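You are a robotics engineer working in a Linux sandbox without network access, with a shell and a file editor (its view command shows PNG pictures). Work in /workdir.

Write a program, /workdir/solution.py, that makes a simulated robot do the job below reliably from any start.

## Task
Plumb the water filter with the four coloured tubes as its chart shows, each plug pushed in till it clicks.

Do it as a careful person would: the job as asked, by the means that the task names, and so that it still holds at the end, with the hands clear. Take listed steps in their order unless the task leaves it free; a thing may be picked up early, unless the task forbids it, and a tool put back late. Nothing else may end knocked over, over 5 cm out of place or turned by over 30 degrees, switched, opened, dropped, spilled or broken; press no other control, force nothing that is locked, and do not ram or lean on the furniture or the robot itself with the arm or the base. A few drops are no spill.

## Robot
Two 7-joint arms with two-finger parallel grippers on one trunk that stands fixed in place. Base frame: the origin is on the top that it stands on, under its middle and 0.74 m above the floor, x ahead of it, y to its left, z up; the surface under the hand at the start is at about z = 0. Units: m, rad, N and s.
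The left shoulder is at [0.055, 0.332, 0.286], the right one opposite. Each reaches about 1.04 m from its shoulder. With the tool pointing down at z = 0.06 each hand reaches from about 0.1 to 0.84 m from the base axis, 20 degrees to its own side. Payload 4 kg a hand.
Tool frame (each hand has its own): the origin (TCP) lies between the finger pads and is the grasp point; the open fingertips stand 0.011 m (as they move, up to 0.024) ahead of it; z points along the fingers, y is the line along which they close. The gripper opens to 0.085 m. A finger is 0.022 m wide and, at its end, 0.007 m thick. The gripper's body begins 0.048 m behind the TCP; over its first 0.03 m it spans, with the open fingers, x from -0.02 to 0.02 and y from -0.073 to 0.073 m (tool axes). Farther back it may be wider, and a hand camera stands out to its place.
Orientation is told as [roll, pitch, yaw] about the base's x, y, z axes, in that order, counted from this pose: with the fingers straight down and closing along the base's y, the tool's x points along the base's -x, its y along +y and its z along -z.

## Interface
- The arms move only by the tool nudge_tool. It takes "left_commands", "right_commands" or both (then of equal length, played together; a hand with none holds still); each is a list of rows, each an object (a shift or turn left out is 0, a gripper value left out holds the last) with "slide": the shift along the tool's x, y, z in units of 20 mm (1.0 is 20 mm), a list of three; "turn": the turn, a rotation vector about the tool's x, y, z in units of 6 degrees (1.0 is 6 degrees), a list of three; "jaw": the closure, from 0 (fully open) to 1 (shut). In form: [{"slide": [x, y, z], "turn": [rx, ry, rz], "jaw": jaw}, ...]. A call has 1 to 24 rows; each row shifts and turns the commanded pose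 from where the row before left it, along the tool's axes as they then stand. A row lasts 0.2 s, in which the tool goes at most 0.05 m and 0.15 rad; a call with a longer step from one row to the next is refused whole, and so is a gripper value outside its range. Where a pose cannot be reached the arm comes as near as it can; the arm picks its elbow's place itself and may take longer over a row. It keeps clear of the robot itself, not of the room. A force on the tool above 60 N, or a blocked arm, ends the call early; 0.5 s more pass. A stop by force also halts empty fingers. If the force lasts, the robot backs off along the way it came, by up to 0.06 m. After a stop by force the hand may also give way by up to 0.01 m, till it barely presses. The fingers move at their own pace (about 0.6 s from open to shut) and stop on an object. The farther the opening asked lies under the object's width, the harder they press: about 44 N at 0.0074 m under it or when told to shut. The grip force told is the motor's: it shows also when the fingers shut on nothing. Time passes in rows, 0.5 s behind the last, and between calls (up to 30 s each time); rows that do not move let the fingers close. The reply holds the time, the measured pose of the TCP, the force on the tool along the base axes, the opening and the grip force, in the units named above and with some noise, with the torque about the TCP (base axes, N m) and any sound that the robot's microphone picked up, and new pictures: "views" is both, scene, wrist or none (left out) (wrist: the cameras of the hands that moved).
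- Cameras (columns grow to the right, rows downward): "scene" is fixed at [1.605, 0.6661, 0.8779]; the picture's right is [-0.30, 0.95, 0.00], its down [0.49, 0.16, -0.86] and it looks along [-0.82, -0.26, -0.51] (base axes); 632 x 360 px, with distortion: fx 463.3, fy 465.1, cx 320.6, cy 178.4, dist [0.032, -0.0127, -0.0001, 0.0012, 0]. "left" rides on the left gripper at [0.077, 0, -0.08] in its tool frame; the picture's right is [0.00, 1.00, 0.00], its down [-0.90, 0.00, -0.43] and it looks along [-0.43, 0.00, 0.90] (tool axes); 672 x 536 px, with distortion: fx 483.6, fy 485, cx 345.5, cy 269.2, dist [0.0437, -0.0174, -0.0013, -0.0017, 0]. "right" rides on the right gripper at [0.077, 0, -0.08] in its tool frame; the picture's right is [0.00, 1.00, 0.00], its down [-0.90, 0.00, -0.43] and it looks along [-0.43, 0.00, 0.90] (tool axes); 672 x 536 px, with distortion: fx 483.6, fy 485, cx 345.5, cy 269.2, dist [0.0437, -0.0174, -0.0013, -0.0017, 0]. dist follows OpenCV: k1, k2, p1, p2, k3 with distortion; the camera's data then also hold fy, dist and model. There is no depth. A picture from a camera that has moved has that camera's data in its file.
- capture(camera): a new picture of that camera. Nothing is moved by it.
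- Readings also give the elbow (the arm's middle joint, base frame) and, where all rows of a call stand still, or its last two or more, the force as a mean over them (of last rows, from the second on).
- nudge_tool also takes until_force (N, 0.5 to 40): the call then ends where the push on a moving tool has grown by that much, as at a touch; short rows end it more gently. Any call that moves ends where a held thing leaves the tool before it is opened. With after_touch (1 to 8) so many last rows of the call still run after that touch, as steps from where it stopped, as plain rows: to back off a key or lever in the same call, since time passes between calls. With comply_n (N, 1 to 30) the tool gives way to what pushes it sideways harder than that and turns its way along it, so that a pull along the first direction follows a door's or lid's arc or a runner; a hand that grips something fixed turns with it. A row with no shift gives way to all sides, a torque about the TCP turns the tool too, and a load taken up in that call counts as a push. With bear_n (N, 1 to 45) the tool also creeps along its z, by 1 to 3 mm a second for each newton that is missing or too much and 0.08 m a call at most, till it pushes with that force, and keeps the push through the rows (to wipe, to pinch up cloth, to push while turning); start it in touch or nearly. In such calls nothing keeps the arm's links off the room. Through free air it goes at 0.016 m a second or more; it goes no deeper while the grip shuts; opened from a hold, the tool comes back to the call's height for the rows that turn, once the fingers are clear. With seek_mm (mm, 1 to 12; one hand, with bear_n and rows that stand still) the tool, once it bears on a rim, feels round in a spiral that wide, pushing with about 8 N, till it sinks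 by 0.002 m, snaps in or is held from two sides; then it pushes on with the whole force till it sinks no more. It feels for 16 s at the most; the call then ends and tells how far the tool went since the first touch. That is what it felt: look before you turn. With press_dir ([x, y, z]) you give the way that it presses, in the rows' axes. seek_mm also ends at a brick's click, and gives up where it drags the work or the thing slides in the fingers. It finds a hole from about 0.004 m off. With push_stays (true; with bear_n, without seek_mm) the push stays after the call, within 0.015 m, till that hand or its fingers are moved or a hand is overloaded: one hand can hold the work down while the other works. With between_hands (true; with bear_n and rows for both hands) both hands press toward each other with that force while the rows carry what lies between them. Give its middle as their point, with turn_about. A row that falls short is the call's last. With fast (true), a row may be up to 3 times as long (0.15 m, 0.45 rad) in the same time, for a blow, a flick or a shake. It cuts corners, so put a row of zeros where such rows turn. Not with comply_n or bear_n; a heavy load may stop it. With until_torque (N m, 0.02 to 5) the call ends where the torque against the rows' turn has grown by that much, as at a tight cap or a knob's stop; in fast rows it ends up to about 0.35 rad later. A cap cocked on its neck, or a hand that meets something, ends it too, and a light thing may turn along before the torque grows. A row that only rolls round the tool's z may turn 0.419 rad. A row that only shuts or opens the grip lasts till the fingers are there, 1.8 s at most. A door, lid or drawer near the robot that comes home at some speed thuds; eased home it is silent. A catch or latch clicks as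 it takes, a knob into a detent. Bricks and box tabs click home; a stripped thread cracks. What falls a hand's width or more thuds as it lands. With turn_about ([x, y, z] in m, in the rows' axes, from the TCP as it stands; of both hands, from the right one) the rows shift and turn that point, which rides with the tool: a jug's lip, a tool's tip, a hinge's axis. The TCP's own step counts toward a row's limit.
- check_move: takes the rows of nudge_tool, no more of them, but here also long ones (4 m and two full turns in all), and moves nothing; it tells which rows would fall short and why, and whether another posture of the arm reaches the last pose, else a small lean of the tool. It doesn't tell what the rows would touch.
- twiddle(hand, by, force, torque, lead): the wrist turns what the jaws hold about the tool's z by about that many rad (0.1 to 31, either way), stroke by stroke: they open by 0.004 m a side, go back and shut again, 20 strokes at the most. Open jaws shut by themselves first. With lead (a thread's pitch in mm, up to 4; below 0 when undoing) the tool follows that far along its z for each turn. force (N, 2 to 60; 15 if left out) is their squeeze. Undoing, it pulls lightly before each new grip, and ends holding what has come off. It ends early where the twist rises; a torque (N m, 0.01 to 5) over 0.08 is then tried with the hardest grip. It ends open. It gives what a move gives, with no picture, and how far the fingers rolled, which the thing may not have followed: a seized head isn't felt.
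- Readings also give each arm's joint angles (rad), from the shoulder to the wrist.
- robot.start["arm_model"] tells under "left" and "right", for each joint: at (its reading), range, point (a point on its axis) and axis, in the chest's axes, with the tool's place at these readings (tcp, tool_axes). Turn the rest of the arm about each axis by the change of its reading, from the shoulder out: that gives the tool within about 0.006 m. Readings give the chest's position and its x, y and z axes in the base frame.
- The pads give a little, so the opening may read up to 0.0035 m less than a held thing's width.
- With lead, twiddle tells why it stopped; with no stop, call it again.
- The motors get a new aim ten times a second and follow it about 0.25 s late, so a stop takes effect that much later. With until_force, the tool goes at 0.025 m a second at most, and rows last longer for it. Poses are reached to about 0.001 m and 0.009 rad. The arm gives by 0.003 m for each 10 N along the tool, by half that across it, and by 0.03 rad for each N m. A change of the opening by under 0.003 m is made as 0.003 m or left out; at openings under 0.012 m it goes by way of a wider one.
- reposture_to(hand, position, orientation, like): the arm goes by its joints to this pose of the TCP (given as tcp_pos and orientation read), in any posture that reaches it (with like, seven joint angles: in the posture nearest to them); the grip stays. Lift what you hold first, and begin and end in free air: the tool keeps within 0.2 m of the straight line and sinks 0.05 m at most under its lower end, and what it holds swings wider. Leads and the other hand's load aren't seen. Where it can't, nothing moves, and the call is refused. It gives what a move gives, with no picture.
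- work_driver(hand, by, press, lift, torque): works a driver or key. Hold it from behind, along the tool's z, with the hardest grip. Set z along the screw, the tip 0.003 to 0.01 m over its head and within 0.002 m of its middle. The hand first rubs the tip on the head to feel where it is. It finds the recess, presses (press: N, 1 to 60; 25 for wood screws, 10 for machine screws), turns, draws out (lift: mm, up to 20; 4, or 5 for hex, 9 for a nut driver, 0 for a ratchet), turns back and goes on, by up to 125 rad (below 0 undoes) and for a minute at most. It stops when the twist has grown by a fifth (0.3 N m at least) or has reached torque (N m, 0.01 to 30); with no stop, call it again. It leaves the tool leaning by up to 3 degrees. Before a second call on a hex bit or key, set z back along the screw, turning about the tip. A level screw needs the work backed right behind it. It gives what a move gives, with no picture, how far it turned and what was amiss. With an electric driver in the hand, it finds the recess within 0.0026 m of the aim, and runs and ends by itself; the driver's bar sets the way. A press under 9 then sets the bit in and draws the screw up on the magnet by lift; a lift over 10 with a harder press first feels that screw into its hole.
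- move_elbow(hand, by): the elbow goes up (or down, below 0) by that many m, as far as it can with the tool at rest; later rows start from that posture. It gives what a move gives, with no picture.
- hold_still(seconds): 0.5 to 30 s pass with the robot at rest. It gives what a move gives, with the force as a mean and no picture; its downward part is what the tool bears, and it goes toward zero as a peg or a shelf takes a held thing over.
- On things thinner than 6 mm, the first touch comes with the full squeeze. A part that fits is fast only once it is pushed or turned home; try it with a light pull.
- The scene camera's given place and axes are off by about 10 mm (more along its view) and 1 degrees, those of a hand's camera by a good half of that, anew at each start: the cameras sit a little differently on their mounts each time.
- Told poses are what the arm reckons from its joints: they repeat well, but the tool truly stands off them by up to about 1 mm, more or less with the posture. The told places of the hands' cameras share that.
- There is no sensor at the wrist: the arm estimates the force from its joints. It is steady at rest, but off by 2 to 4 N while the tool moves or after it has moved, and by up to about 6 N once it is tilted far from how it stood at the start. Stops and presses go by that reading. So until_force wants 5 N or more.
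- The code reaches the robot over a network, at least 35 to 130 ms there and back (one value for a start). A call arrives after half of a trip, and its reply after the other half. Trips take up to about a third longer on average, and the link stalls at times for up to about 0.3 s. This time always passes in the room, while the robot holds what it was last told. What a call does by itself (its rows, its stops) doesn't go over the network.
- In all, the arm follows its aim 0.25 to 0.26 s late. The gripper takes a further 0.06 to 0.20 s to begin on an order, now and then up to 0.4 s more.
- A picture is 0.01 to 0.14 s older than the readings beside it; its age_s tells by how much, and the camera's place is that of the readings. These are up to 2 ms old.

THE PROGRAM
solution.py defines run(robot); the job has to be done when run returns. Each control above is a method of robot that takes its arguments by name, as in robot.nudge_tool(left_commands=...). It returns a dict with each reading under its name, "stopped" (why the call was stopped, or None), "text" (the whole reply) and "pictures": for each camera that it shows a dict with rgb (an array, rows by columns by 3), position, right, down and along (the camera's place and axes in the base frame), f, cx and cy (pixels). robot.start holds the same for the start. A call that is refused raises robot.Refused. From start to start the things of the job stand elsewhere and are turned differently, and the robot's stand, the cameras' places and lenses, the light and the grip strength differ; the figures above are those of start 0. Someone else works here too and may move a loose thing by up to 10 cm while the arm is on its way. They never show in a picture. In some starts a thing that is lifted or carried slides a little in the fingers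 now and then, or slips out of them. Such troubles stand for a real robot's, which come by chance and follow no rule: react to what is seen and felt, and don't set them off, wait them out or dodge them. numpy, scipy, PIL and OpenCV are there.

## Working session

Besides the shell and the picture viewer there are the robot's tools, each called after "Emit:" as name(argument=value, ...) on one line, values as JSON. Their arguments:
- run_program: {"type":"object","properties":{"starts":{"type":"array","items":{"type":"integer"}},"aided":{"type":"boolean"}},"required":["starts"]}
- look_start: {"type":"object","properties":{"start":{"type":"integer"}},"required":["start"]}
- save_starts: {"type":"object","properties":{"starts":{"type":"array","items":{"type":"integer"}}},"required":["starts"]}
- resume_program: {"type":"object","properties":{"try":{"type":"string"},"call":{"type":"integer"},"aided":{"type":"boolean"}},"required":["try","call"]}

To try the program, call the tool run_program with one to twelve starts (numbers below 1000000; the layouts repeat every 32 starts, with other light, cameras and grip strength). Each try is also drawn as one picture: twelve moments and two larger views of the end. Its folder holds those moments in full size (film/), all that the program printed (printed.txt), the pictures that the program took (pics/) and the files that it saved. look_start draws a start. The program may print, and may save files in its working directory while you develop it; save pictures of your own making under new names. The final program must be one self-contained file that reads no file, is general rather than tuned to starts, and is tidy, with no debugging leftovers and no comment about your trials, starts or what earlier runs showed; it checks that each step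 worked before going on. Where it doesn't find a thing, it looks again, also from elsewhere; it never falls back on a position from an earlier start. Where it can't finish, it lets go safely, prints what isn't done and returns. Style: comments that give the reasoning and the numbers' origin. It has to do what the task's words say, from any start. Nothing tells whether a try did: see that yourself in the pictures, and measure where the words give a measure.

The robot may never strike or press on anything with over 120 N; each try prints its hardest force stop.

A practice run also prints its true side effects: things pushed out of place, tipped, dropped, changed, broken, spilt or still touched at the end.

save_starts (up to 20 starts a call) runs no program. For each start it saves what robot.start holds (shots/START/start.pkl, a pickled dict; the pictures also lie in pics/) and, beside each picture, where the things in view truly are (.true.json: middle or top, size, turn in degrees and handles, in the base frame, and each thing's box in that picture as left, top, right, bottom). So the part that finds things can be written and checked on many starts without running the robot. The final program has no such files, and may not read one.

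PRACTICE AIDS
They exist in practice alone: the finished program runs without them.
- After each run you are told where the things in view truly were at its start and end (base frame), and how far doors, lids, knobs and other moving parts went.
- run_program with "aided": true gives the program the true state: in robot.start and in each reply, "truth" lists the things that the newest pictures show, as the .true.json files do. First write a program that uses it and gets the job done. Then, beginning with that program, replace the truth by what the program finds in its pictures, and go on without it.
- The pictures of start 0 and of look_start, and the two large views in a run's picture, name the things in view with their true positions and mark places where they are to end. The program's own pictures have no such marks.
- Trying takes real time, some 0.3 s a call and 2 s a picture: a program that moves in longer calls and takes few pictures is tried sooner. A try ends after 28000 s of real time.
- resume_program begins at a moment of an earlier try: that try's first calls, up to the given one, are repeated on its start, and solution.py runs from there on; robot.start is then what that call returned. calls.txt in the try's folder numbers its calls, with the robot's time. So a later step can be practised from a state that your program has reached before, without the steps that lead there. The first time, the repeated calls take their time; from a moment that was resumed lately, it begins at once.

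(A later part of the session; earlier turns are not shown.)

Emit:
run_program(starts=[416,417,418,419,420,421,422,423,424,425,426,427])

```text
start 416: the program ran to its end; ended at 582 s after 355 calls; force stops 0; side effects: none; picture: runs/064_start416/film.png
truly, at the start (base frame, m): red tube middle [0.749, 0.393, 0.004]; red tube plug middle [0.63, 0.399, 0.008], turned 68.0 degrees; red tube plug middle [0.66, 0.473, 0.008], turned 68.0 degrees; yellow tube middle [0.542, 0.228, 0.004]; yellow tube plug middle [0.423, 0.246, 0.008], turned 61.0 degrees; yellow tube plug middle [0.462, 0.317, 0.008], turned 61.0 degrees; green tube middle [0.835, 0.465, 0.004]; green tube plug middle [0.721, 0.501, 0.008], turned 53.0 degrees; green tube plug middle [0.77, 0.565, 0.008], turned 53.0 degrees; blue tube middle [0.654, 0.282, 0.004]; blue tube plug middle [0.538, 0.31, 0.008], turned 57.0 degrees; blue tube plug middle [0.582, 0.377, 0.008], turned 57.0 degrees
truly, at the end (base frame, m): red tube middle [0.515, 0.308, 0.022]; red tube plug middle [0.374, 0.314, 0.04], turned 45.0 degrees; red tube plug middle [0.508, 0.448, 0.04], turned 45.0 degrees; yellow tube middle [0.559, 0.349, 0.024]; yellow tube plug middle [0.423, 0.363, 0.04], turned 45.0 degrees; yellow tube plug middle [0.545, 0.485, 0.04], turned 45.0 degrees; green tube middle [0.6, 0.392, 0.027]; green tube plug middle [0.46, 0.4, 0.04], turned 45.0 degrees; green tube plug middle [0.593, 0.533, 0.04], turned 45.0 degrees; blue tube middle [0.733, 0.516, 0.023]; blue tube plug middle [0.63, 0.569, 0.04], turned 44.0 degrees; blue tube plug middle [0.678, 0.618, 0.04], turned 45.0 degrees
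All eight plugs have clicked and are home.

start 417: the program ran to its end; ended at 688 s after 413 calls; force stops 0; side effects: none; picture: runs/064_start417/film.png
truly, at the start (base frame, m): red tube middle [0.652, 0.287, 0.004]; red tube plug middle [0.557, 0.363, 0.008], turned 34.0 degrees; red tube plug middle [0.631, 0.404, 0.008], turned 29.0 degrees; yellow tube middle [0.501, 0.205, 0.004]; yellow tube plug middle [0.39, 0.249, 0.008], turned 49.0 degrees; yellow tube plug middle [0.443, 0.309, 0.008], turned 49.0 degrees; green tube middle [0.756, 0.376, 0.004]; green tube plug middle [0.656, 0.443, 0.008], turned 36.0 degrees; green tube plug middle [0.721, 0.491, 0.008], turned 36.0 degrees; blue tube middle [0.626, 0.309, 0.009]; blue tube plug middle [0.506, 0.306, 0.008], turned 69.0 degrees; blue tube plug middle [0.538, 0.397, 0.008], turned 64.0 degrees
truly, at the end (base frame, m): red tube middle [0.515, 0.307, 0.025]; red tube plug middle [0.375, 0.314, 0.04], turned 45.0 degrees; red tube plug middle [0.508, 0.448, 0.04], turned 45.0 degrees; yellow tube middle [0.559, 0.349, 0.022]; yellow tube plug middle [0.423, 0.363, 0.04], turned 45.0 degrees; yellow tube plug middle [0.545, 0.484, 0.04], turned 44.0 degrees; green tube middle [0.6, 0.391, 0.028]; green tube plug middle [0.46, 0.4, 0.04], turned 45.0 degrees; green tube plug middle [0.593, 0.533, 0.04], turned 44.0 degrees; blue tube middle [0.733, 0.516, 0.025]; blue tube plug middle [0.63, 0.569, 0.04], turned 44.0 degrees; blue tube plug middle [0.678, 0.618, 0.04], turned 44.0 degrees
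All eight plugs have clicked and are home.

start 418: the program ran to its end; ended at 705 s after 416 calls; force stops 0; side effects: none; picture: runs/064_start418/film.png
truly, at the start (base frame, m): red tube middle [0.716, 0.403, 0.004]; red tube plug middle [0.604, 0.424, 0.008], turned 66.0 degrees; red tube plug middle [0.637, 0.497, 0.008], turned 66.0 degrees; yellow tube middle [0.579, 0.168, 0.004]; yellow tube plug middle [0.467, 0.211, 0.008], turned 49.0 degrees; yellow tube plug middle [0.52, 0.272, 0.008], turned 49.0 degrees; green tube middle [0.827, 0.421, 0.004]; green tube plug middle [0.718, 0.47, 0.008], turned 46.0 degrees; green tube plug middle [0.773, 0.528, 0.008], turned 46.0 degrees; blue tube middle [0.569, 0.299, 0.004]; blue tube plug middle [0.461, 0.35, 0.008], turned 45.0 degrees; blue tube plug middle [0.517, 0.407, 0.008], turned 45.0 degrees
truly, at the end (base frame, m): red tube middle [0.51, 0.303, 0.022]; red tube plug middle [0.375, 0.314, 0.04], turned 45.0 degrees; red tube plug middle [0.508, 0.448, 0.04], turned 44.0 degrees; yellow tube middle [0.559, 0.349, 0.024]; yellow tube plug middle [0.423, 0.363, 0.04], turned 45.0 degrees; yellow tube plug middle [0.545, 0.485, 0.04], turned 44.0 degrees; green tube middle [0.6, 0.392, 0.027]; green tube plug middle [0.46, 0.4, 0.04], turned 45.0 degrees; green tube plug middle [0.593, 0.533, 0.04], turned 45.0 degrees; blue tube middle [0.733, 0.516, 0.023]; blue tube plug middle [0.629, 0.569, 0.04], turned 44.0 degrees; blue tube plug middle [0.678, 0.618, 0.04], turned 44.0 degrees
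All eight plugs have clicked and are home.

start 419: the program ran to its end; ended at 598 s after 357 calls; force stops 0; side effects: none; picture: runs/064_start419/film.png
truly, at the start (base frame, m): red tube middle [0.674, 0.358, 0.004]; red tube plug middle [0.596, 0.449, 0.008], turned 21.0 degrees; red tube plug middle [0.671, 0.478, 0.008], turned 21.0 degrees; yellow tube middle [0.654, 0.226, 0.004]; yellow tube plug middle [0.539, 0.257, 0.008], turned 55.0 degrees; yellow tube plug middle [0.584, 0.323, 0.008], turned 55.0 degrees; green tube middle [0.788, 0.475, 0.004]; green tube plug middle [0.684, 0.535, 0.008], turned 41.0 degrees; green tube plug middle [0.745, 0.587, 0.008], turned 41.0 degrees; blue tube middle [0.584, 0.267, 0.008]; blue tube plug middle [0.48, 0.323, 0.008], turned 39.0 degrees; blue tube plug middle [0.542, 0.374, 0.008], turned 40.0 degrees
truly, at the end (base frame, m): red tube middle [0.515, 0.307, 0.025]; red tube plug middle [0.375, 0.314, 0.04], turned 45.0 degrees; red tube plug middle [0.508, 0.448, 0.04], turned 44.0 degrees; yellow tube middle [0.558, 0.349, 0.022]; yellow tube plug middle [0.423, 0.363, 0.04], turned 45.0 degrees; yellow tube plug middle [0.545, 0.485, 0.04], turned 45.0 degrees; green tube middle [0.6, 0.391, 0.027]; green tube plug middle [0.46, 0.4, 0.04], turned 45.0 degrees; green tube plug middle [0.593, 0.533, 0.04], turned 44.0 degrees; blue tube middle [0.733, 0.521, 0.028]; blue tube plug middle [0.63, 0.569, 0.04], turned 44.0 degrees; blue tube plug middle [0.678, 0.618, 0.04], turned 45.0 degrees
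All eight plugs have clicked and are home.

start 420: the program ran to its end; ended at 679 s after 409 calls; force stops 0; side effects: none; picture: runs/064_start420/film.png
truly, at the start (base frame, m): red tube middle [0.706, 0.415, 0.004]; red tube plug middle [0.595, 0.457, 0.008], turned 50.0 degrees; red tube plug middle [0.646, 0.518, 0.008], turned 50.0 degrees; yellow tube middle [0.542, 0.214, 0.004]; yellow tube plug middle [0.426, 0.244, 0.008], turned 56.0 degrees; yellow tube plug middle [0.471, 0.31, 0.008], turned 56.0 degrees; green tube middle [0.792, 0.508, 0.004]; green tube plug middle [0.683, 0.557, 0.008], turned 46.0 degrees; green tube plug middle [0.738, 0.615, 0.008], turned 46.0 degrees; blue tube middle [0.643, 0.308, 0.004]; blue tube plug middle [0.525, 0.331, 0.008], turned 59.0 degrees; blue tube plug middle [0.566, 0.4, 0.008], turned 59.0 degrees
truly, at the end (base frame, m): red tube middle [0.514, 0.308, 0.022]; red tube plug middle [0.374, 0.314, 0.04], turned 45.0 degrees; red tube plug middle [0.508, 0.448, 0.04], turned 45.0 degrees; yellow tube middle [0.565, 0.36, 0.025]; yellow tube plug middle [0.423, 0.363, 0.04], turned 46.0 degrees; yellow tube plug middle [0.545, 0.484, 0.04], turned 45.0 degrees; green tube middle [0.597, 0.389, 0.026]; green tube plug middle [0.46, 0.4, 0.04], turned 45.0 degrees; green tube plug middle [0.593, 0.533, 0.04], turned 45.0 degrees; blue tube middle [0.733, 0.516, 0.023]; blue tube plug middle [0.629, 0.569, 0.04], turned 44.0 degrees; blue tube plug middle [0.678, 0.618, 0.04], turned 45.0 degrees
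All eight plugs have clicked and are home.

start 421: the program ran to its end; ended at 622 s after 374 calls; force stops 0; side effects: none; picture: runs/064_start421/film.png
truly, at the start (base frame, m): red tube middle [0.725, 0.349, 0.004]; red tube plug middle [0.617, 0.401, 0.008], turned 44.0 degrees; red tube plug middle [0.675, 0.457, 0.008], turned 45.0 degrees; yellow tube middle [0.563, 0.141, 0.004]; yellow tube plug middle [0.46, 0.201, 0.008], turned 40.0 degrees; yellow tube plug middle [0.521, 0.253, 0.008], turned 40.0 degrees; green tube middle [0.837, 0.379, 0.004]; green tube plug middle [0.717, 0.388, 0.008], turned 66.0 degrees; green tube plug middle [0.752, 0.465, 0.008], turned 64.0 degrees; blue tube middle [0.574, 0.274, 0.004]; blue tube plug middle [0.493, 0.365, 0.008], turned 19.0 degrees; blue tube plug middle [0.568, 0.392, 0.008], turned 19.0 degrees
truly, at the end (base frame, m): red tube middle [0.515, 0.307, 0.025]; red tube plug middle [0.374, 0.314, 0.04], turned 45.0 degrees; red tube plug middle [0.508, 0.448, 0.04], turned 44.0 degrees; yellow tube middle [0.559, 0.349, 0.022]; yellow tube plug middle [0.423, 0.363, 0.04], turned 45.0 degrees; yellow tube plug middle [0.545, 0.485, 0.04], turned 44.0 degrees; green tube middle [0.6, 0.391, 0.028]; green tube plug middle [0.46, 0.4, 0.04], turned 45.0 degrees; green tube plug middle [0.593, 0.533, 0.04], turned 45.0 degrees; blue tube middle [0.737, 0.52, 0.023]; blue tube plug middle [0.63, 0.57, 0.04], turned 45.0 degrees; blue tube plug middle [0.678, 0.618, 0.04], turned 44.0 degrees
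All eight plugs have clicked and are home.

start 422: the program ran to its end; ended at 598 s after 363 calls; force stops 0; side effects: none; picture: runs/064_start422/film.png
truly, at the start (base frame, m): red tube middle [0.659, 0.378, 0.007]; red tube plug middle [0.57, 0.459, 0.008], turned 24.0 degrees; red tube plug middle [0.644, 0.491, 0.008], turned 24.0 degrees; yellow tube middle [0.493, 0.21, 0.004]; yellow tube plug middle [0.384, 0.259, 0.008], turned 46.0 degrees; yellow tube plug middle [0.439, 0.317, 0.008], turned 46.0 degrees; green tube middle [0.791, 0.328, 0.004]; green tube plug middle [0.693, 0.398, 0.008], turned 35.0 degrees; green tube plug middle [0.759, 0.444, 0.008], turned 35.0 degrees; blue tube middle [0.583, 0.296, 0.004]; blue tube plug middle [0.483, 0.361, 0.008], turned 38.0 degrees; blue tube plug middle [0.546, 0.409, 0.008], turned 38.0 degrees
truly, at the end (base frame, m): red tube middle [0.519, 0.311, 0.027]; red tube plug middle [0.375, 0.314, 0.04], turned 46.0 degrees; red tube plug middle [0.508, 0.448, 0.04], turned 44.0 degrees; yellow tube middle [0.559, 0.349, 0.024]; yellow tube plug middle [0.423, 0.363, 0.04], turned 45.0 degrees; yellow tube plug middle [0.545, 0.485, 0.04], turned 45.0 degrees; green tube middle [0.6, 0.39, 0.03]; green tube plug middle [0.46, 0.4, 0.04], turned 45.0 degrees; green tube plug middle [0.593, 0.533, 0.04], turned 44.0 degrees; blue tube middle [0.733, 0.516, 0.023]; blue tube plug middle [0.63, 0.569, 0.04], turned 44.0 degrees; blue tube plug middle [0.678, 0.618, 0.04], turned 45.0 degrees
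All eight plugs have clicked and are home.

start 423: the program ran to its end; ended at 688 s after 419 calls; force stops 0; side effects: none; picture: runs/064_start423/film.png
truly, at the start (base frame, m): red tube middle [0.672, 0.296, 0.006]; red tube plug middle [0.566, 0.346, 0.008], turned 46.0 degrees; red tube plug middle [0.61, 0.398, 0.008], turned 49.0 degrees; yellow tube middle [0.516, 0.154, 0.004]; yellow tube plug middle [0.433, 0.241, 0.008], turned 24.0 degrees; yellow tube plug middle [0.506, 0.274, 0.008], turned 24.0 degrees; green tube middle [0.787, 0.459, 0.004]; green tube plug middle [0.7, 0.542, 0.008], turned 27.0 degrees; green tube plug middle [0.772, 0.578, 0.008], turned 27.0 degrees; blue tube middle [0.6, 0.302, 0.004]; blue tube plug middle [0.492, 0.352, 0.008], turned 44.0 degrees; blue tube plug middle [0.547, 0.41, 0.008], turned 46.0 degrees
truly, at the end (base frame, m): red tube middle [0.502, 0.317, 0.029]; red tube plug middle [0.508, 0.448, 0.04], turned 44.0 degrees; red tube plug middle [0.375, 0.314, 0.04], turned 46.0 degrees; yellow tube middle [0.56, 0.349, 0.024]; yellow tube plug middle [0.423, 0.363, 0.04], turned 46.0 degrees; yellow tube plug middle [0.545, 0.485, 0.04], turned 45.0 degrees; green tube middle [0.6, 0.39, 0.032]; green tube plug middle [0.46, 0.4, 0.04], turned 45.0 degrees; green tube plug middle [0.593, 0.533, 0.04], turned 45.0 degrees; blue tube middle [0.733, 0.516, 0.023]; blue tube plug middle [0.63, 0.569, 0.04], turned 44.0 degrees; blue tube plug middle [0.678, 0.618, 0.04], turned 45.0 degrees
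All eight plugs have clicked and are home.

start 424: the program ran to its end; ended at 644 s after 400 calls; force stops 0; side effects: none; picture: runs/064_start424/film.png
truly, at the start (base frame, m): red tube middle [0.401, -0.7, 0.004]; red tube plug middle [0.438, -0.586, 0.008], turned -37.0 degrees; red tube plug middle [0.501, -0.634, 0.008], turned -37.0 degrees; yellow tube middle [0.173, -0.486, 0.004]; yellow tube plug middle [0.271, -0.419, 0.008], turned -75.0 degrees; yellow tube plug middle [0.292, -0.496, 0.008], turned -75.0 degrees; green tube middle [0.583, -0.789, 0.004]; green tube plug middle [0.566, -0.67, 0.008], turned -11.0 degrees; green tube plug middle [0.644, -0.686, 0.008], turned -11.0 degrees; blue tube middle [0.344, -0.544, 0.004]; blue tube plug middle [0.37, -0.427, 0.008], turned -32.0 degrees; blue tube plug middle [0.438, -0.47, 0.008], turned -32.0 degrees
truly, at the end (base frame, m): red tube middle [0.343, -0.479, 0.023]; red tube plug middle [0.35, -0.339, 0.04], turned -45.0 degrees; red tube plug middle [0.483, -0.473, 0.04], turned -45.0 degrees; yellow tube middle [0.384, -0.524, 0.024]; yellow tube plug middle [0.399, -0.388, 0.04], turned -45.0 degrees; yellow tube plug middle [0.52, -0.51, 0.04], turned -46.0 degrees; green tube middle [0.427, -0.565, 0.027]; green tube plug middle [0.435, -0.425, 0.04], turned -45.0 degrees; green tube plug middle [0.568, -0.558, 0.04], turned -45.0 degrees; blue tube middle [0.551, -0.697, 0.023]; blue tube plug middle [0.605, -0.594, 0.04], turned -45.0 degrees; blue tube plug middle [0.654, -0.643, 0.04], turned -45.0 degrees
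All eight plugs have clicked and are home.

start 425: the program ran to its end; ended at 692 s after 405 calls; force stops 0; side effects: none; picture: runs/064_start425/film.png
truly, at the start (base frame, m): red tube middle [0.715, 0.396, 0.004]; red tube plug middle [0.6, 0.431, 0.008], turned 54.0 degrees; red tube plug middle [0.648, 0.495, 0.008], turned 54.0 degrees; yellow tube middle [0.499, 0.162, 0.004]; yellow tube plug middle [0.392, 0.216, 0.008], turned 43.0 degrees; yellow tube plug middle [0.451, 0.271, 0.008], turned 43.0 degrees; green tube middle [0.822, 0.459, 0.004]; green tube plug middle [0.719, 0.52, 0.008], turned 40.0 degrees; green tube plug middle [0.78, 0.571, 0.008], turned 40.0 degrees; blue tube middle [0.59, 0.303, 0.004]; blue tube plug middle [0.477, 0.343, 0.008], turned 51.0 degrees; blue tube plug middle [0.528, 0.405, 0.008], turned 51.0 degrees
truly, at the end (base frame, m): red tube middle [0.516, 0.307, 0.025]; red tube plug middle [0.375, 0.314, 0.04], turned 45.0 degrees; red tube plug middle [0.508, 0.448, 0.04], turned 45.0 degrees; yellow tube middle [0.556, 0.347, 0.022]; yellow tube plug middle [0.423, 0.363, 0.04], turned 45.0 degrees; yellow tube plug middle [0.545, 0.484, 0.04], turned 44.0 degrees; green tube middle [0.6, 0.391, 0.028]; green tube plug middle [0.46, 0.4, 0.04], turned 45.0 degrees; green tube plug middle [0.593, 0.533, 0.04], turned 45.0 degrees; blue tube middle [0.721, 0.505, 0.024]; blue tube plug middle [0.63, 0.569, 0.04], turned 45.0 degrees; blue tube plug middle [0.679, 0.618, 0.04], turned 44.0 degrees
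All eight plugs have clicked and are home.

start 426: the program ran to its end; ended at 680 s after 416 calls; force stops 0; side effects: none; picture: runs/064_start426/film.png
truly, at the start (base frame, m): red tube middle [0.362, -0.597, 0.004]; red tube plug middle [0.41, -0.487, 0.008], turned -43.0 degrees; red tube plug middle [0.469, -0.542, 0.008], turned -43.0 degrees; yellow tube middle [0.202, -0.475, 0.004]; yellow tube plug middle [0.286, -0.39, 0.008], turned -65.0 degrees; yellow tube plug middle [0.321, -0.463, 0.008], turned -65.0 degrees; green tube middle [0.562, -0.684, 0.004]; green tube plug middle [0.587, -0.567, 0.008], turned -31.0 degrees; green tube plug middle [0.655, -0.609, 0.008], turned -31.0 degrees; blue tube middle [0.414, -0.542, 0.008]; blue tube plug middle [0.461, -0.434, 0.008], turned -46.0 degrees; blue tube plug middle [0.517, -0.491, 0.008], turned -45.0 degrees
truly, at the end (base frame, m): red tube middle [0.378, -0.444, 0.022]; red tube plug middle [0.385, -0.304, 0.04], turned -45.0 degrees; red tube plug middle [0.518, -0.437, 0.04], turned -46.0 degrees; yellow tube middle [0.419, -0.488, 0.027]; yellow tube plug middle [0.434, -0.353, 0.04], turned -45.0 degrees; yellow tube plug middle [0.555, -0.474, 0.04], turned -45.0 degrees; green tube middle [0.462, -0.529, 0.024]; green tube plug middle [0.471, -0.389, 0.04], turned -45.0 degrees; green tube plug middle [0.603, -0.522, 0.04], turned -45.0 degrees; blue tube middle [0.59, -0.663, 0.029]; blue tube plug middle [0.64, -0.559, 0.04], turned -45.0 degrees; blue tube plug middle [0.689, -0.608, 0.04], turned -45.0 degrees; chrome dome cover middle [0.776, -0.79, 0.016], turned -45.0 degrees; new cartridge middle [0.725, -0.868, 0.039], turned -45.0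 degrees; worn cartridge middle [0.853, -0.755, 0.039], turned -45.0 degrees; brass ring nut middle [0.733, -0.967, 0.008], turned -45.0 degrees
All eight plugs have clicked and are home.

start 427: the program ran to its end; ended at 653 s after 396 calls; force stops 0; side effects: none; picture: runs/064_start427/film.png
truly, at the start (base frame, m): red tube middle [0.672, 0.386, 0.006]; red tube plug middle [0.579, 0.461, 0.008], turned 32.0 degrees; red tube plug middle [0.647, 0.503, 0.008], turned 32.0 degrees; yellow tube middle [0.508, 0.208, 0.004]; yellow tube plug middle [0.404, 0.266, 0.008], turned 41.0 degrees; yellow tube plug middle [0.464, 0.319, 0.008], turned 41.0 degrees; green tube middle [0.762, 0.473, 0.004]; green tube plug middle [0.666, 0.546, 0.008], turned 33.0 degrees; green tube plug middle [0.733, 0.59, 0.008], turned 33.0 degrees; blue tube middle [0.694, 0.313, 0.004]; blue tube plug middle [0.586, 0.366, 0.008], turned 44.0 degrees; blue tube plug middle [0.644, 0.421, 0.008], turned 44.0 degrees
truly, at the end (base frame, m): red tube middle [0.515, 0.307, 0.022]; red tube plug middle [0.375, 0.314, 0.04], turned 46.0 degrees; red tube plug middle [0.508, 0.448, 0.04], turned 44.0 degrees; yellow tube middle [0.559, 0.348, 0.024]; yellow tube plug middle [0.423, 0.363, 0.04], turned 45.0 degrees; yellow tube plug middle [0.545, 0.485, 0.04], turned 45.0 degrees; green tube middle [0.6, 0.391, 0.026]; green tube plug middle [0.46, 0.4, 0.04], turned 45.0 degrees; green tube plug middle [0.593, 0.533, 0.04], turned 45.0 degrees; blue tube middle [0.733, 0.516, 0.023]; blue tube plug middle [0.63, 0.569, 0.04], turned 45.0 degrees; blue tube plug middle [0.678, 0.618, 0.04], turned 44.0 degrees
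Setback: the plug has moved
All eight plugs have clicked and are home.
```

Emit:
run_program(starts=[428,429,430,431,432,433,434,435,436,437])

```text
start 428: the program ran to its end; ended at 678 s after 402 calls; force stops 0; side effects: none; picture: runs/065_start428/film.png
truly, at the start (base frame, m): red tube middle [0.431, -0.695, 0.004]; red tube plug middle [0.448, -0.577, 0.008], turned -27.0 degrees; red tube plug middle [0.519, -0.614, 0.008], turned -27.0 degrees; yellow tube middle [0.193, -0.512, 0.004]; yellow tube plug middle [0.254, -0.409, 0.008], turned -50.0 degrees; yellow tube plug middle [0.305, -0.47, 0.008], turned -50.0 degrees; green tube middle [0.5, -0.779, 0.004]; green tube plug middle [0.561, -0.676, 0.008], turned -50.0 degrees; green tube plug middle [0.612, -0.737, 0.008], turned -50.0 degrees; blue tube middle [0.338, -0.548, 0.004]; blue tube plug middle [0.368, -0.433, 0.008], turned -35.0 degrees; blue tube plug middle [0.434, -0.478, 0.008], turned -35.0 degrees
truly, at the end (base frame, m): red tube middle [0.343, -0.479, 0.022]; red tube plug middle [0.35, -0.339, 0.04], turned -45.0 degrees; red tube plug middle [0.483, -0.473, 0.04], turned -45.0 degrees; yellow tube middle [0.385, -0.524, 0.023]; yellow tube plug middle [0.399, -0.388, 0.04], turned -44.0 degrees; yellow tube plug middle [0.52, -0.509, 0.04], turned -45.0 degrees; green tube middle [0.427, -0.566, 0.026]; green tube plug middle [0.435, -0.425, 0.04], turned -45.0 degrees; green tube plug middle [0.568, -0.558, 0.04], turned -45.0 degrees; blue tube middle [0.552, -0.698, 0.023]; blue tube plug middle [0.605, -0.595, 0.04], turned -45.0 degrees; blue tube plug middle [0.654, -0.643, 0.04], turned -45.0 degrees
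All eight plugs have clicked and are home.

start 429: the program ran to its end; ended at 669 s after 397 calls; force stops 0; side effects: none; picture: runs/065_start429/film.png
truly, at the start (base frame, m): red tube middle [0.683, 0.365, 0.004]; red tube plug middle [0.588, 0.438, 0.008], turned 33.0 degrees; red tube plug middle [0.655, 0.481, 0.008], turned 33.0 degrees; yellow tube middle [0.607, 0.202, 0.006]; yellow tube plug middle [0.519, 0.277, 0.008], turned 30.0 degrees; yellow tube plug middle [0.565, 0.312, 0.008], turned 39.0 degrees; green tube middle [0.76, 0.466, 0.004]; green tube plug middle [0.671, 0.546, 0.008], turned 29.0 degrees; green tube plug middle [0.741, 0.584, 0.008], turned 29.0 degrees; blue tube middle [0.521, 0.267, 0.004]; blue tube plug middle [0.437, 0.352, 0.008], turned 25.0 degrees; blue tube plug middle [0.51, 0.386, 0.008], turned 25.0 degrees
truly, at the end (base frame, m): red tube middle [0.515, 0.308, 0.022]; red tube plug middle [0.374, 0.314, 0.04], turned 45.0 degrees; red tube plug middle [0.508, 0.448, 0.04], turned 45.0 degrees; yellow tube middle [0.559, 0.349, 0.024]; yellow tube plug middle [0.423, 0.363, 0.04], turned 45.0 degrees; yellow tube plug middle [0.545, 0.485, 0.04], turned 45.0 degrees; green tube middle [0.6, 0.391, 0.026]; green tube plug middle [0.46, 0.4, 0.04], turned 45.0 degrees; green tube plug middle [0.593, 0.533, 0.04], turned 44.0 degrees; blue tube middle [0.733, 0.516, 0.023]; blue tube plug middle [0.63, 0.57, 0.04], turned 44.0 degrees; blue tube plug middle [0.678, 0.618, 0.04], turned 44.0 degrees
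All eight plugs have clicked and are home.

start 430: the program ran to its end; ended at 708 s after 404 calls; force stops 0; side effects: none; picture: runs/065_start430/film.png
truly, at the start (base frame, m): red tube middle [0.495, -0.635, 0.004]; red tube plug middle [0.534, -0.522, 0.008], turned -39.0 degrees; red tube plug middle [0.597, -0.572, 0.008], turned -39.0 degrees; yellow tube middle [0.269, -0.578, 0.004]; yellow tube plug middle [0.317, -0.47, 0.008], turned -44.0 degrees; yellow tube plug middle [0.376, -0.524, 0.008], turned -44.0 degrees; green tube middle [0.543, -0.749, 0.004]; green tube plug middle [0.59, -0.639, 0.008], turned -43.0 degrees; green tube plug middle [0.649, -0.693, 0.008], turned -43.0 degrees; blue tube middle [0.336, -0.487, 0.004]; blue tube plug middle [0.393, -0.382, 0.008], turned -48.0 degrees; blue tube plug middle [0.446, -0.442, 0.008], turned -49.0 degrees
truly, at the end (base frame, m): red tube middle [0.379, -0.444, 0.022]; red tube plug middle [0.385, -0.304, 0.04], turned -44.0 degrees; red tube plug middle [0.518, -0.437, 0.04], turned -45.0 degrees; yellow tube middle [0.43, -0.479, 0.038]; yellow tube plug middle [0.555, -0.474, 0.04], turned -46.0 degrees; yellow tube plug middle [0.434, -0.353, 0.04], turned -44.0 degrees; green tube middle [0.46, -0.526, 0.026]; green tube plug middle [0.471, -0.389, 0.04], turned -45.0 degrees; green tube plug middle [0.603, -0.522, 0.04], turned -45.0 degrees; blue tube middle [0.587, -0.662, 0.023]; blue tube plug middle [0.64, -0.559, 0.04], turned -45.0 degrees; blue tube plug middle [0.689, -0.608, 0.04], turned -45.0 degrees
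All eight plugs have clicked and are home.

start 431: the program ran to its end; ended at 635 s after 395 calls; force stops 0; side effects: none; picture: runs/065_start431/film.png
truly, at the start (base frame, m): red tube middle [0.74, 0.403, 0.004]; red tube plug middle [0.621, 0.418, 0.008], turned 63.0 degrees; red tube plug middle [0.657, 0.49, 0.008], turned 63.0 degrees; yellow tube middle [0.623, 0.195, 0.005]; yellow tube plug middle [0.512, 0.244, 0.008], turned 47.0 degrees; yellow tube plug middle [0.57, 0.3, 0.008], turned 47.0 degrees; green tube middle [0.815, 0.366, 0.005]; green tube plug middle [0.698, 0.397, 0.008], turned 54.0 degrees; green tube plug middle [0.758, 0.477, 0.008], turned 45.0 degrees; blue tube middle [0.572, 0.262, 0.004]; blue tube plug middle [0.478, 0.337, 0.008], turned 32.0 degrees; blue tube plug middle [0.547, 0.379, 0.008], turned 32.0 degrees
truly, at the end (base frame, m): red tube middle [0.515, 0.307, 0.025]; red tube plug middle [0.375, 0.314, 0.04], turned 46.0 degrees; red tube plug middle [0.508, 0.448, 0.04], turned 44.0 degrees; yellow tube middle [0.56, 0.349, 0.023]; yellow tube plug middle [0.423, 0.363, 0.04], turned 46.0 degrees; yellow tube plug middle [0.545, 0.484, 0.04], turned 44.0 degrees; green tube middle [0.598, 0.39, 0.023]; green tube plug middle [0.46, 0.4, 0.04], turned 46.0 degrees; green tube plug middle [0.593, 0.533, 0.04], turned 45.0 degrees; blue tube middle [0.733, 0.515, 0.023]; blue tube plug middle [0.63, 0.569, 0.04], turned 44.0 degrees; blue tube plug middle [0.679, 0.618, 0.04], turned 44.0 degrees
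Setback: stopped in row 8 (left hand): the held thing left the tool; the commanded pose is now the measured one
All eight plugs have clicked and are home.

start 432: the program ran to its end; ended at 615 s after 373 calls; force stops 0; side effects: none; picture: runs/065_start432/film.png
truly, at the start (base frame, m): red tube middle [0.467, -0.626, 0.004]; red tube plug middle [0.497, -0.511, 0.008], turned -34.0 degrees; red tube plug middle [0.563, -0.555, 0.008], turned -34.0 degrees; yellow tube middle [0.315, -0.432, 0.004]; yellow tube plug middle [0.323, -0.313, 0.008], turned -23.0 degrees; yellow tube plug middle [0.396, -0.345, 0.008], turned -23.0 degrees; green tube middle [0.402, -0.748, 0.003]; green tube plug middle [0.439, -0.634, 0.008], turned -38.0 degrees; green tube plug middle [0.504, -0.684, 0.008], turned -38.0 degrees; blue tube middle [0.343, -0.571, 0.004]; blue tube plug middle [0.381, -0.458, 0.008], turned -38.0 degrees; blue tube plug middle [0.444, -0.507, 0.008], turned -38.0 degrees
truly, at the end (base frame, m): red tube middle [0.379, -0.444, 0.022]; red tube plug middle [0.385, -0.304, 0.04], turned -44.0 degrees; red tube plug middle [0.519, -0.437, 0.04], turned -45.0 degrees; yellow tube middle [0.419, -0.488, 0.027]; yellow tube plug middle [0.434, -0.353, 0.04], turned -45.0 degrees; yellow tube plug middle [0.555, -0.474, 0.04], turned -45.0 degrees; green tube middle [0.463, -0.53, 0.024]; green tube plug middle [0.47, -0.39, 0.04], turned -44.0 degrees; green tube plug middle [0.603, -0.522, 0.04], turned -45.0 degrees; blue tube middle [0.587, -0.663, 0.023]; blue tube plug middle [0.64, -0.559, 0.04], turned -45.0 degrees; blue tube plug middle [0.689, -0.608, 0.04], turned -45.0 degrees; chrome dome cover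 middle [0.776, -0.79, 0.016], turned -45.0 degrees; new cartridge middle [0.725, -0.868, 0.039], turned -45.0 degrees; worn cartridge middle [0.853, -0.755, 0.039], turned -45.0 degrees; brass ring nut middle [0.733, -0.967, 0.008], turned -45.0 degrees
All eight plugs have clicked and are home.

start 433: the program ran to its end; ended at 1047 s after 636 calls; force stops 0; side effects: none; picture: runs/065_start433/film.png
truly, at the start (base frame, m): red tube middle [0.705, 0.375, 0.007]; red tube plug middle [0.704, 0.492, 0.008], turned -16.0 degrees; red tube plug middle [0.726, 0.477, 0.008], turned 11.0 degrees; yellow tube middle [0.58, 0.154, 0.004]; yellow tube plug middle [0.478, 0.215, 0.008], turned 40.0 degrees; yellow tube plug middle [0.539, 0.266, 0.008], turned 40.0 degrees; green tube middle [0.782, 0.452, 0.004]; green tube plug middle [0.715, 0.552, 0.008], turned 17.0 degrees; green tube plug middle [0.792, 0.57, 0.008], turned 13.0 degrees; blue tube middle [0.665, 0.378, 0.004]; blue tube plug middle [0.552, 0.413, 0.008], turned 52.0 degrees; blue tube plug middle [0.598, 0.48, 0.008], turned 52.0 degrees
truly, at the end (base frame, m): red tube middle [0.503, 0.335, 0.028]; red tube plug middle [0.508, 0.448, 0.04], turned -135.0 degrees; red tube plug middle [0.375, 0.314, 0.04], turned -135.0 degrees; yellow tube middle [0.564, 0.355, 0.02]; yellow tube plug middle [0.424, 0.363, 0.04], turned 46.0 degrees; yellow tube plug middle [0.545, 0.484, 0.04], turned 44.0 degrees; green tube middle [0.596, 0.388, 0.023]; green tube plug middle [0.593, 0.532, 0.04], turned 44.0 degrees; blue tube middle [0.734, 0.517, 0.023]; blue tube plug middle [0.63, 0.57, 0.04], turned 45.0 degrees; blue tube plug middle [0.678, 0.618, 0.04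], turned 45.0 degrees; chrome dome cover middle [0.861, 0.705, 0.016], turned 45.0 degrees; new cartridge middle [0.939, 0.655, 0.039], turned 45.0 degrees; worn cartridge middle [0.826, 0.782, 0.039], turned 45.0 degrees; brass ring nut middle [1.037, 0.663, 0.008], turned 45.0 degrees
Setback: stopped in row 3 (left hand): the force on the tool changed by as much as was asked; the commanded pose now lies on the row's line, as far along as the tool got
Setback: stopped in row 3 (left hand): the force on the tool changed by as much as was asked; the commanded pose now lies on the row's line, as far along as the tool got
Setback: stopped in row 2 (left hand): the force on the tool changed by as much as was asked; the commanded pose now lies on the row's line, as far along as the tool got
Setback: stopped in row 2 (left hand): the force on the tool changed by as much as was asked; the commanded pose now lies on the row's line, as far along as the tool got
Setback: stopped in row 3 (left hand): the force on the tool changed by as much as was asked; the commanded pose now lies on the row's line, as far along as the tool got
Setback: stopped in row 3 (left hand): the arm was blocked; the commanded pose is now the measured one
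All eight plugs have clicked and are home.

start 434: the program ran to its end; ended at 664 s after 388 calls; force stops 0; side effects: none; picture: runs/065_start434/film.png
truly, at the start (base frame, m): red tube middle [0.672, 0.414, 0.004]; red tube plug middle [0.557, 0.447, 0.008], turned 54.0 degrees; red tube plug middle [0.604, 0.512, 0.008], turned 54.0 degrees; yellow tube middle [0.516, 0.145, 0.004]; yellow tube plug middle [0.429, 0.228, 0.008], turned 27.0 degrees; yellow tube plug middle [0.501, 0.264, 0.008], turned 27.0 degrees; green tube middle [0.786, 0.471, 0.004]; green tube plug middle [0.708, 0.562, 0.008], turned 21.0 degrees; green tube plug middle [0.782, 0.591, 0.008], turned 21.0 degrees; blue tube middle [0.702, 0.346, 0.006]; blue tube plug middle [0.592, 0.39, 0.008], turned 48.0 degrees; blue tube plug middle [0.642, 0.45, 0.008], turned 49.0 degrees
truly, at the end (base frame, m): red tube middle [0.517, 0.31, 0.022]; red tube plug middle [0.375, 0.315, 0.04], turned 46.0 degrees; red tube plug middle [0.508, 0.448, 0.04], turned 44.0 degrees; yellow tube middle [0.559, 0.348, 0.027]; yellow tube plug middle [0.423, 0.363, 0.04], turned 45.0 degrees; yellow tube plug middle [0.545, 0.485, 0.04], turned 45.0 degrees; green tube middle [0.6, 0.392, 0.024]; green tube plug middle [0.46, 0.4, 0.04], turned 46.0 degrees; green tube plug middle [0.593, 0.533, 0.04], turned 44.0 degrees; blue tube middle [0.733, 0.516, 0.023]; blue tube plug middle [0.63, 0.569, 0.04], turned 44.0 degrees; blue tube plug middle [0.678, 0.618, 0.04], turned 45.0 degrees; chrome dome cover middle [0.86, 0.705, 0.016], turned 45.0 degrees; new cartridge middle [0.939, 0.655, 0.039], turned 45.0 degrees; worn cartridge middle [0.826, 0.782, 0.039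], turned 45.0 degrees; brass ring nut middle [1.037, 0.663, 0.008], turned 45.0 degrees
All eight plugs have clicked and are home.

start 435: the program ran to its end; ended at 634 s after 387 calls; force stops 0; side effects: none; picture: runs/065_start435/film.png
truly, at the start (base frame, m): red tube middle [0.716, 0.377, 0.004]; red tube plug middle [0.606, 0.423, 0.008], turned 47.0 degrees; red tube plug middle [0.66, 0.483, 0.008], turned 48.0 degrees; yellow tube middle [0.498, 0.183, 0.004]; yellow tube plug middle [0.387, 0.228, 0.008], turned 48.0 degrees; yellow tube plug middle [0.44, 0.287, 0.008], turned 48.0 degrees; green tube middle [0.732, 0.396, 0.006]; green tube plug middle [0.631, 0.464, 0.008], turned 37.0 degrees; green tube plug middle [0.698, 0.508, 0.008], turned 38.0 degrees; blue tube middle [0.628, 0.298, 0.004]; blue tube plug middle [0.516, 0.339, 0.008], turned 51.0 degrees; blue tube plug middle [0.566, 0.401, 0.008], turned 51.0 degrees
truly, at the end (base frame, m): red tube middle [0.515, 0.308, 0.022]; red tube plug middle [0.375, 0.314, 0.04], turned 45.0 degrees; red tube plug middle [0.508, 0.448, 0.04], turned 44.0 degrees; yellow tube middle [0.559, 0.349, 0.024]; yellow tube plug middle [0.423, 0.363, 0.04], turned 45.0 degrees; yellow tube plug middle [0.545, 0.485, 0.04], turned 44.0 degrees; green tube middle [0.601, 0.392, 0.027]; green tube plug middle [0.46, 0.4, 0.04], turned 45.0 degrees; green tube plug middle [0.593, 0.533, 0.04], turned 45.0 degrees; blue tube middle [0.733, 0.516, 0.023]; blue tube plug middle [0.63, 0.569, 0.04], turned 44.0 degrees; blue tube plug middle [0.678, 0.618, 0.04], turned 45.0 degrees
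All eight plugs have clicked and are home.

start 436: the program ran to its end; ended at 605 s after 370 calls; force stops 0; side effects: none; picture: runs/065_start436/film.png
truly, at the start (base frame, m): red tube middle [0.649, 0.388, 0.004]; red tube plug middle [0.572, 0.48, 0.008], turned 20.0 degrees; red tube plug middle [0.647, 0.508, 0.008], turned 20.0 degrees; yellow tube middle [0.482, 0.206, 0.004]; yellow tube plug middle [0.39, 0.283, 0.008], turned 30.0 degrees; yellow tube plug middle [0.459, 0.323, 0.008], turned 30.0 degrees; green tube middle [0.827, 0.505, 0.004]; green tube plug middle [0.711, 0.535, 0.008], turned 56.0 degrees; green tube plug middle [0.755, 0.602, 0.008], turned 56.0 degrees; blue tube middle [0.574, 0.286, 0.004]; blue tube plug middle [0.495, 0.376, 0.008], turned 22.0 degrees; blue tube plug middle [0.57, 0.405, 0.008], turned 22.0 degrees
truly, at the end (base frame, m): red tube middle [0.514, 0.307, 0.022]; red tube plug middle [0.375, 0.314, 0.04], turned 45.0 degrees; red tube plug middle [0.508, 0.447, 0.04], turned 44.0 degrees; yellow tube middle [0.559, 0.349, 0.024]; yellow tube plug middle [0.423, 0.363, 0.04], turned 45.0 degrees; yellow tube plug middle [0.545, 0.484, 0.04], turned 44.0 degrees; green tube middle [0.6, 0.391, 0.027]; green tube plug middle [0.46, 0.4, 0.04], turned 45.0 degrees; green tube plug middle [0.593, 0.533, 0.04], turned 45.0 degrees; blue tube middle [0.726, 0.511, 0.023]; blue tube plug middle [0.63, 0.569, 0.04], turned 45.0 degrees; blue tube plug middle [0.678, 0.618, 0.04], turned 44.0 degrees
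All eight plugs have clicked and are home.

start 437: the program ran to its end; ended at 746 s after 454 calls; force stops 0; side effects: none; picture: runs/065_start437/film.png
truly, at the start (base frame, m): red tube middle [0.418, -0.683, 0.004]; red tube plug middle [0.456, -0.57, 0.008], turned -38.0 degrees; red tube plug middle [0.519, -0.62, 0.008], turned -38.0 degrees; yellow tube middle [0.24, -0.578, 0.006]; yellow tube plug middle [0.3, -0.477, 0.008], turned -50.0 degrees; yellow tube plug middle [0.345, -0.526, 0.008], turned -43.0 degrees; green tube middle [0.524, -0.813, 0.004]; green tube plug middle [0.517, -0.693, 0.008], turned -16.0 degrees; green tube plug middle [0.594, -0.716, 0.008], turned -16.0 degrees; blue tube middle [0.322, -0.56, 0.006]; blue tube plug middle [0.361, -0.438, 0.008], turned -50.0 degrees; blue tube plug middle [0.41, -0.501, 0.008], turned -51.0 degrees
truly, at the end (base frame, m): red tube middle [0.343, -0.479, 0.022]; red tube plug middle [0.35, -0.339, 0.04], turned -45.0 degrees; red tube plug middle [0.483, -0.473, 0.04], turned -45.0 degrees; yellow tube middle [0.385, -0.524, 0.023]; yellow tube plug middle [0.398, -0.388, 0.04], turned -44.0 degrees; yellow tube plug middle [0.52, -0.509, 0.04], turned -46.0 degrees; green tube middle [0.427, -0.565, 0.026]; green tube plug middle [0.435, -0.425, 0.04], turned -45.0 degrees; green tube plug middle [0.568, -0.558, 0.04], turned -45.0 degrees; blue tube middle [0.576, -0.714, 0.029]; blue tube plug middle [0.605, -0.594, 0.04], turned -45.0 degrees; blue tube plug middle [0.654, -0.643, 0.04], turned -45.0 degrees
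All eight plugs have clicked and are home.
```

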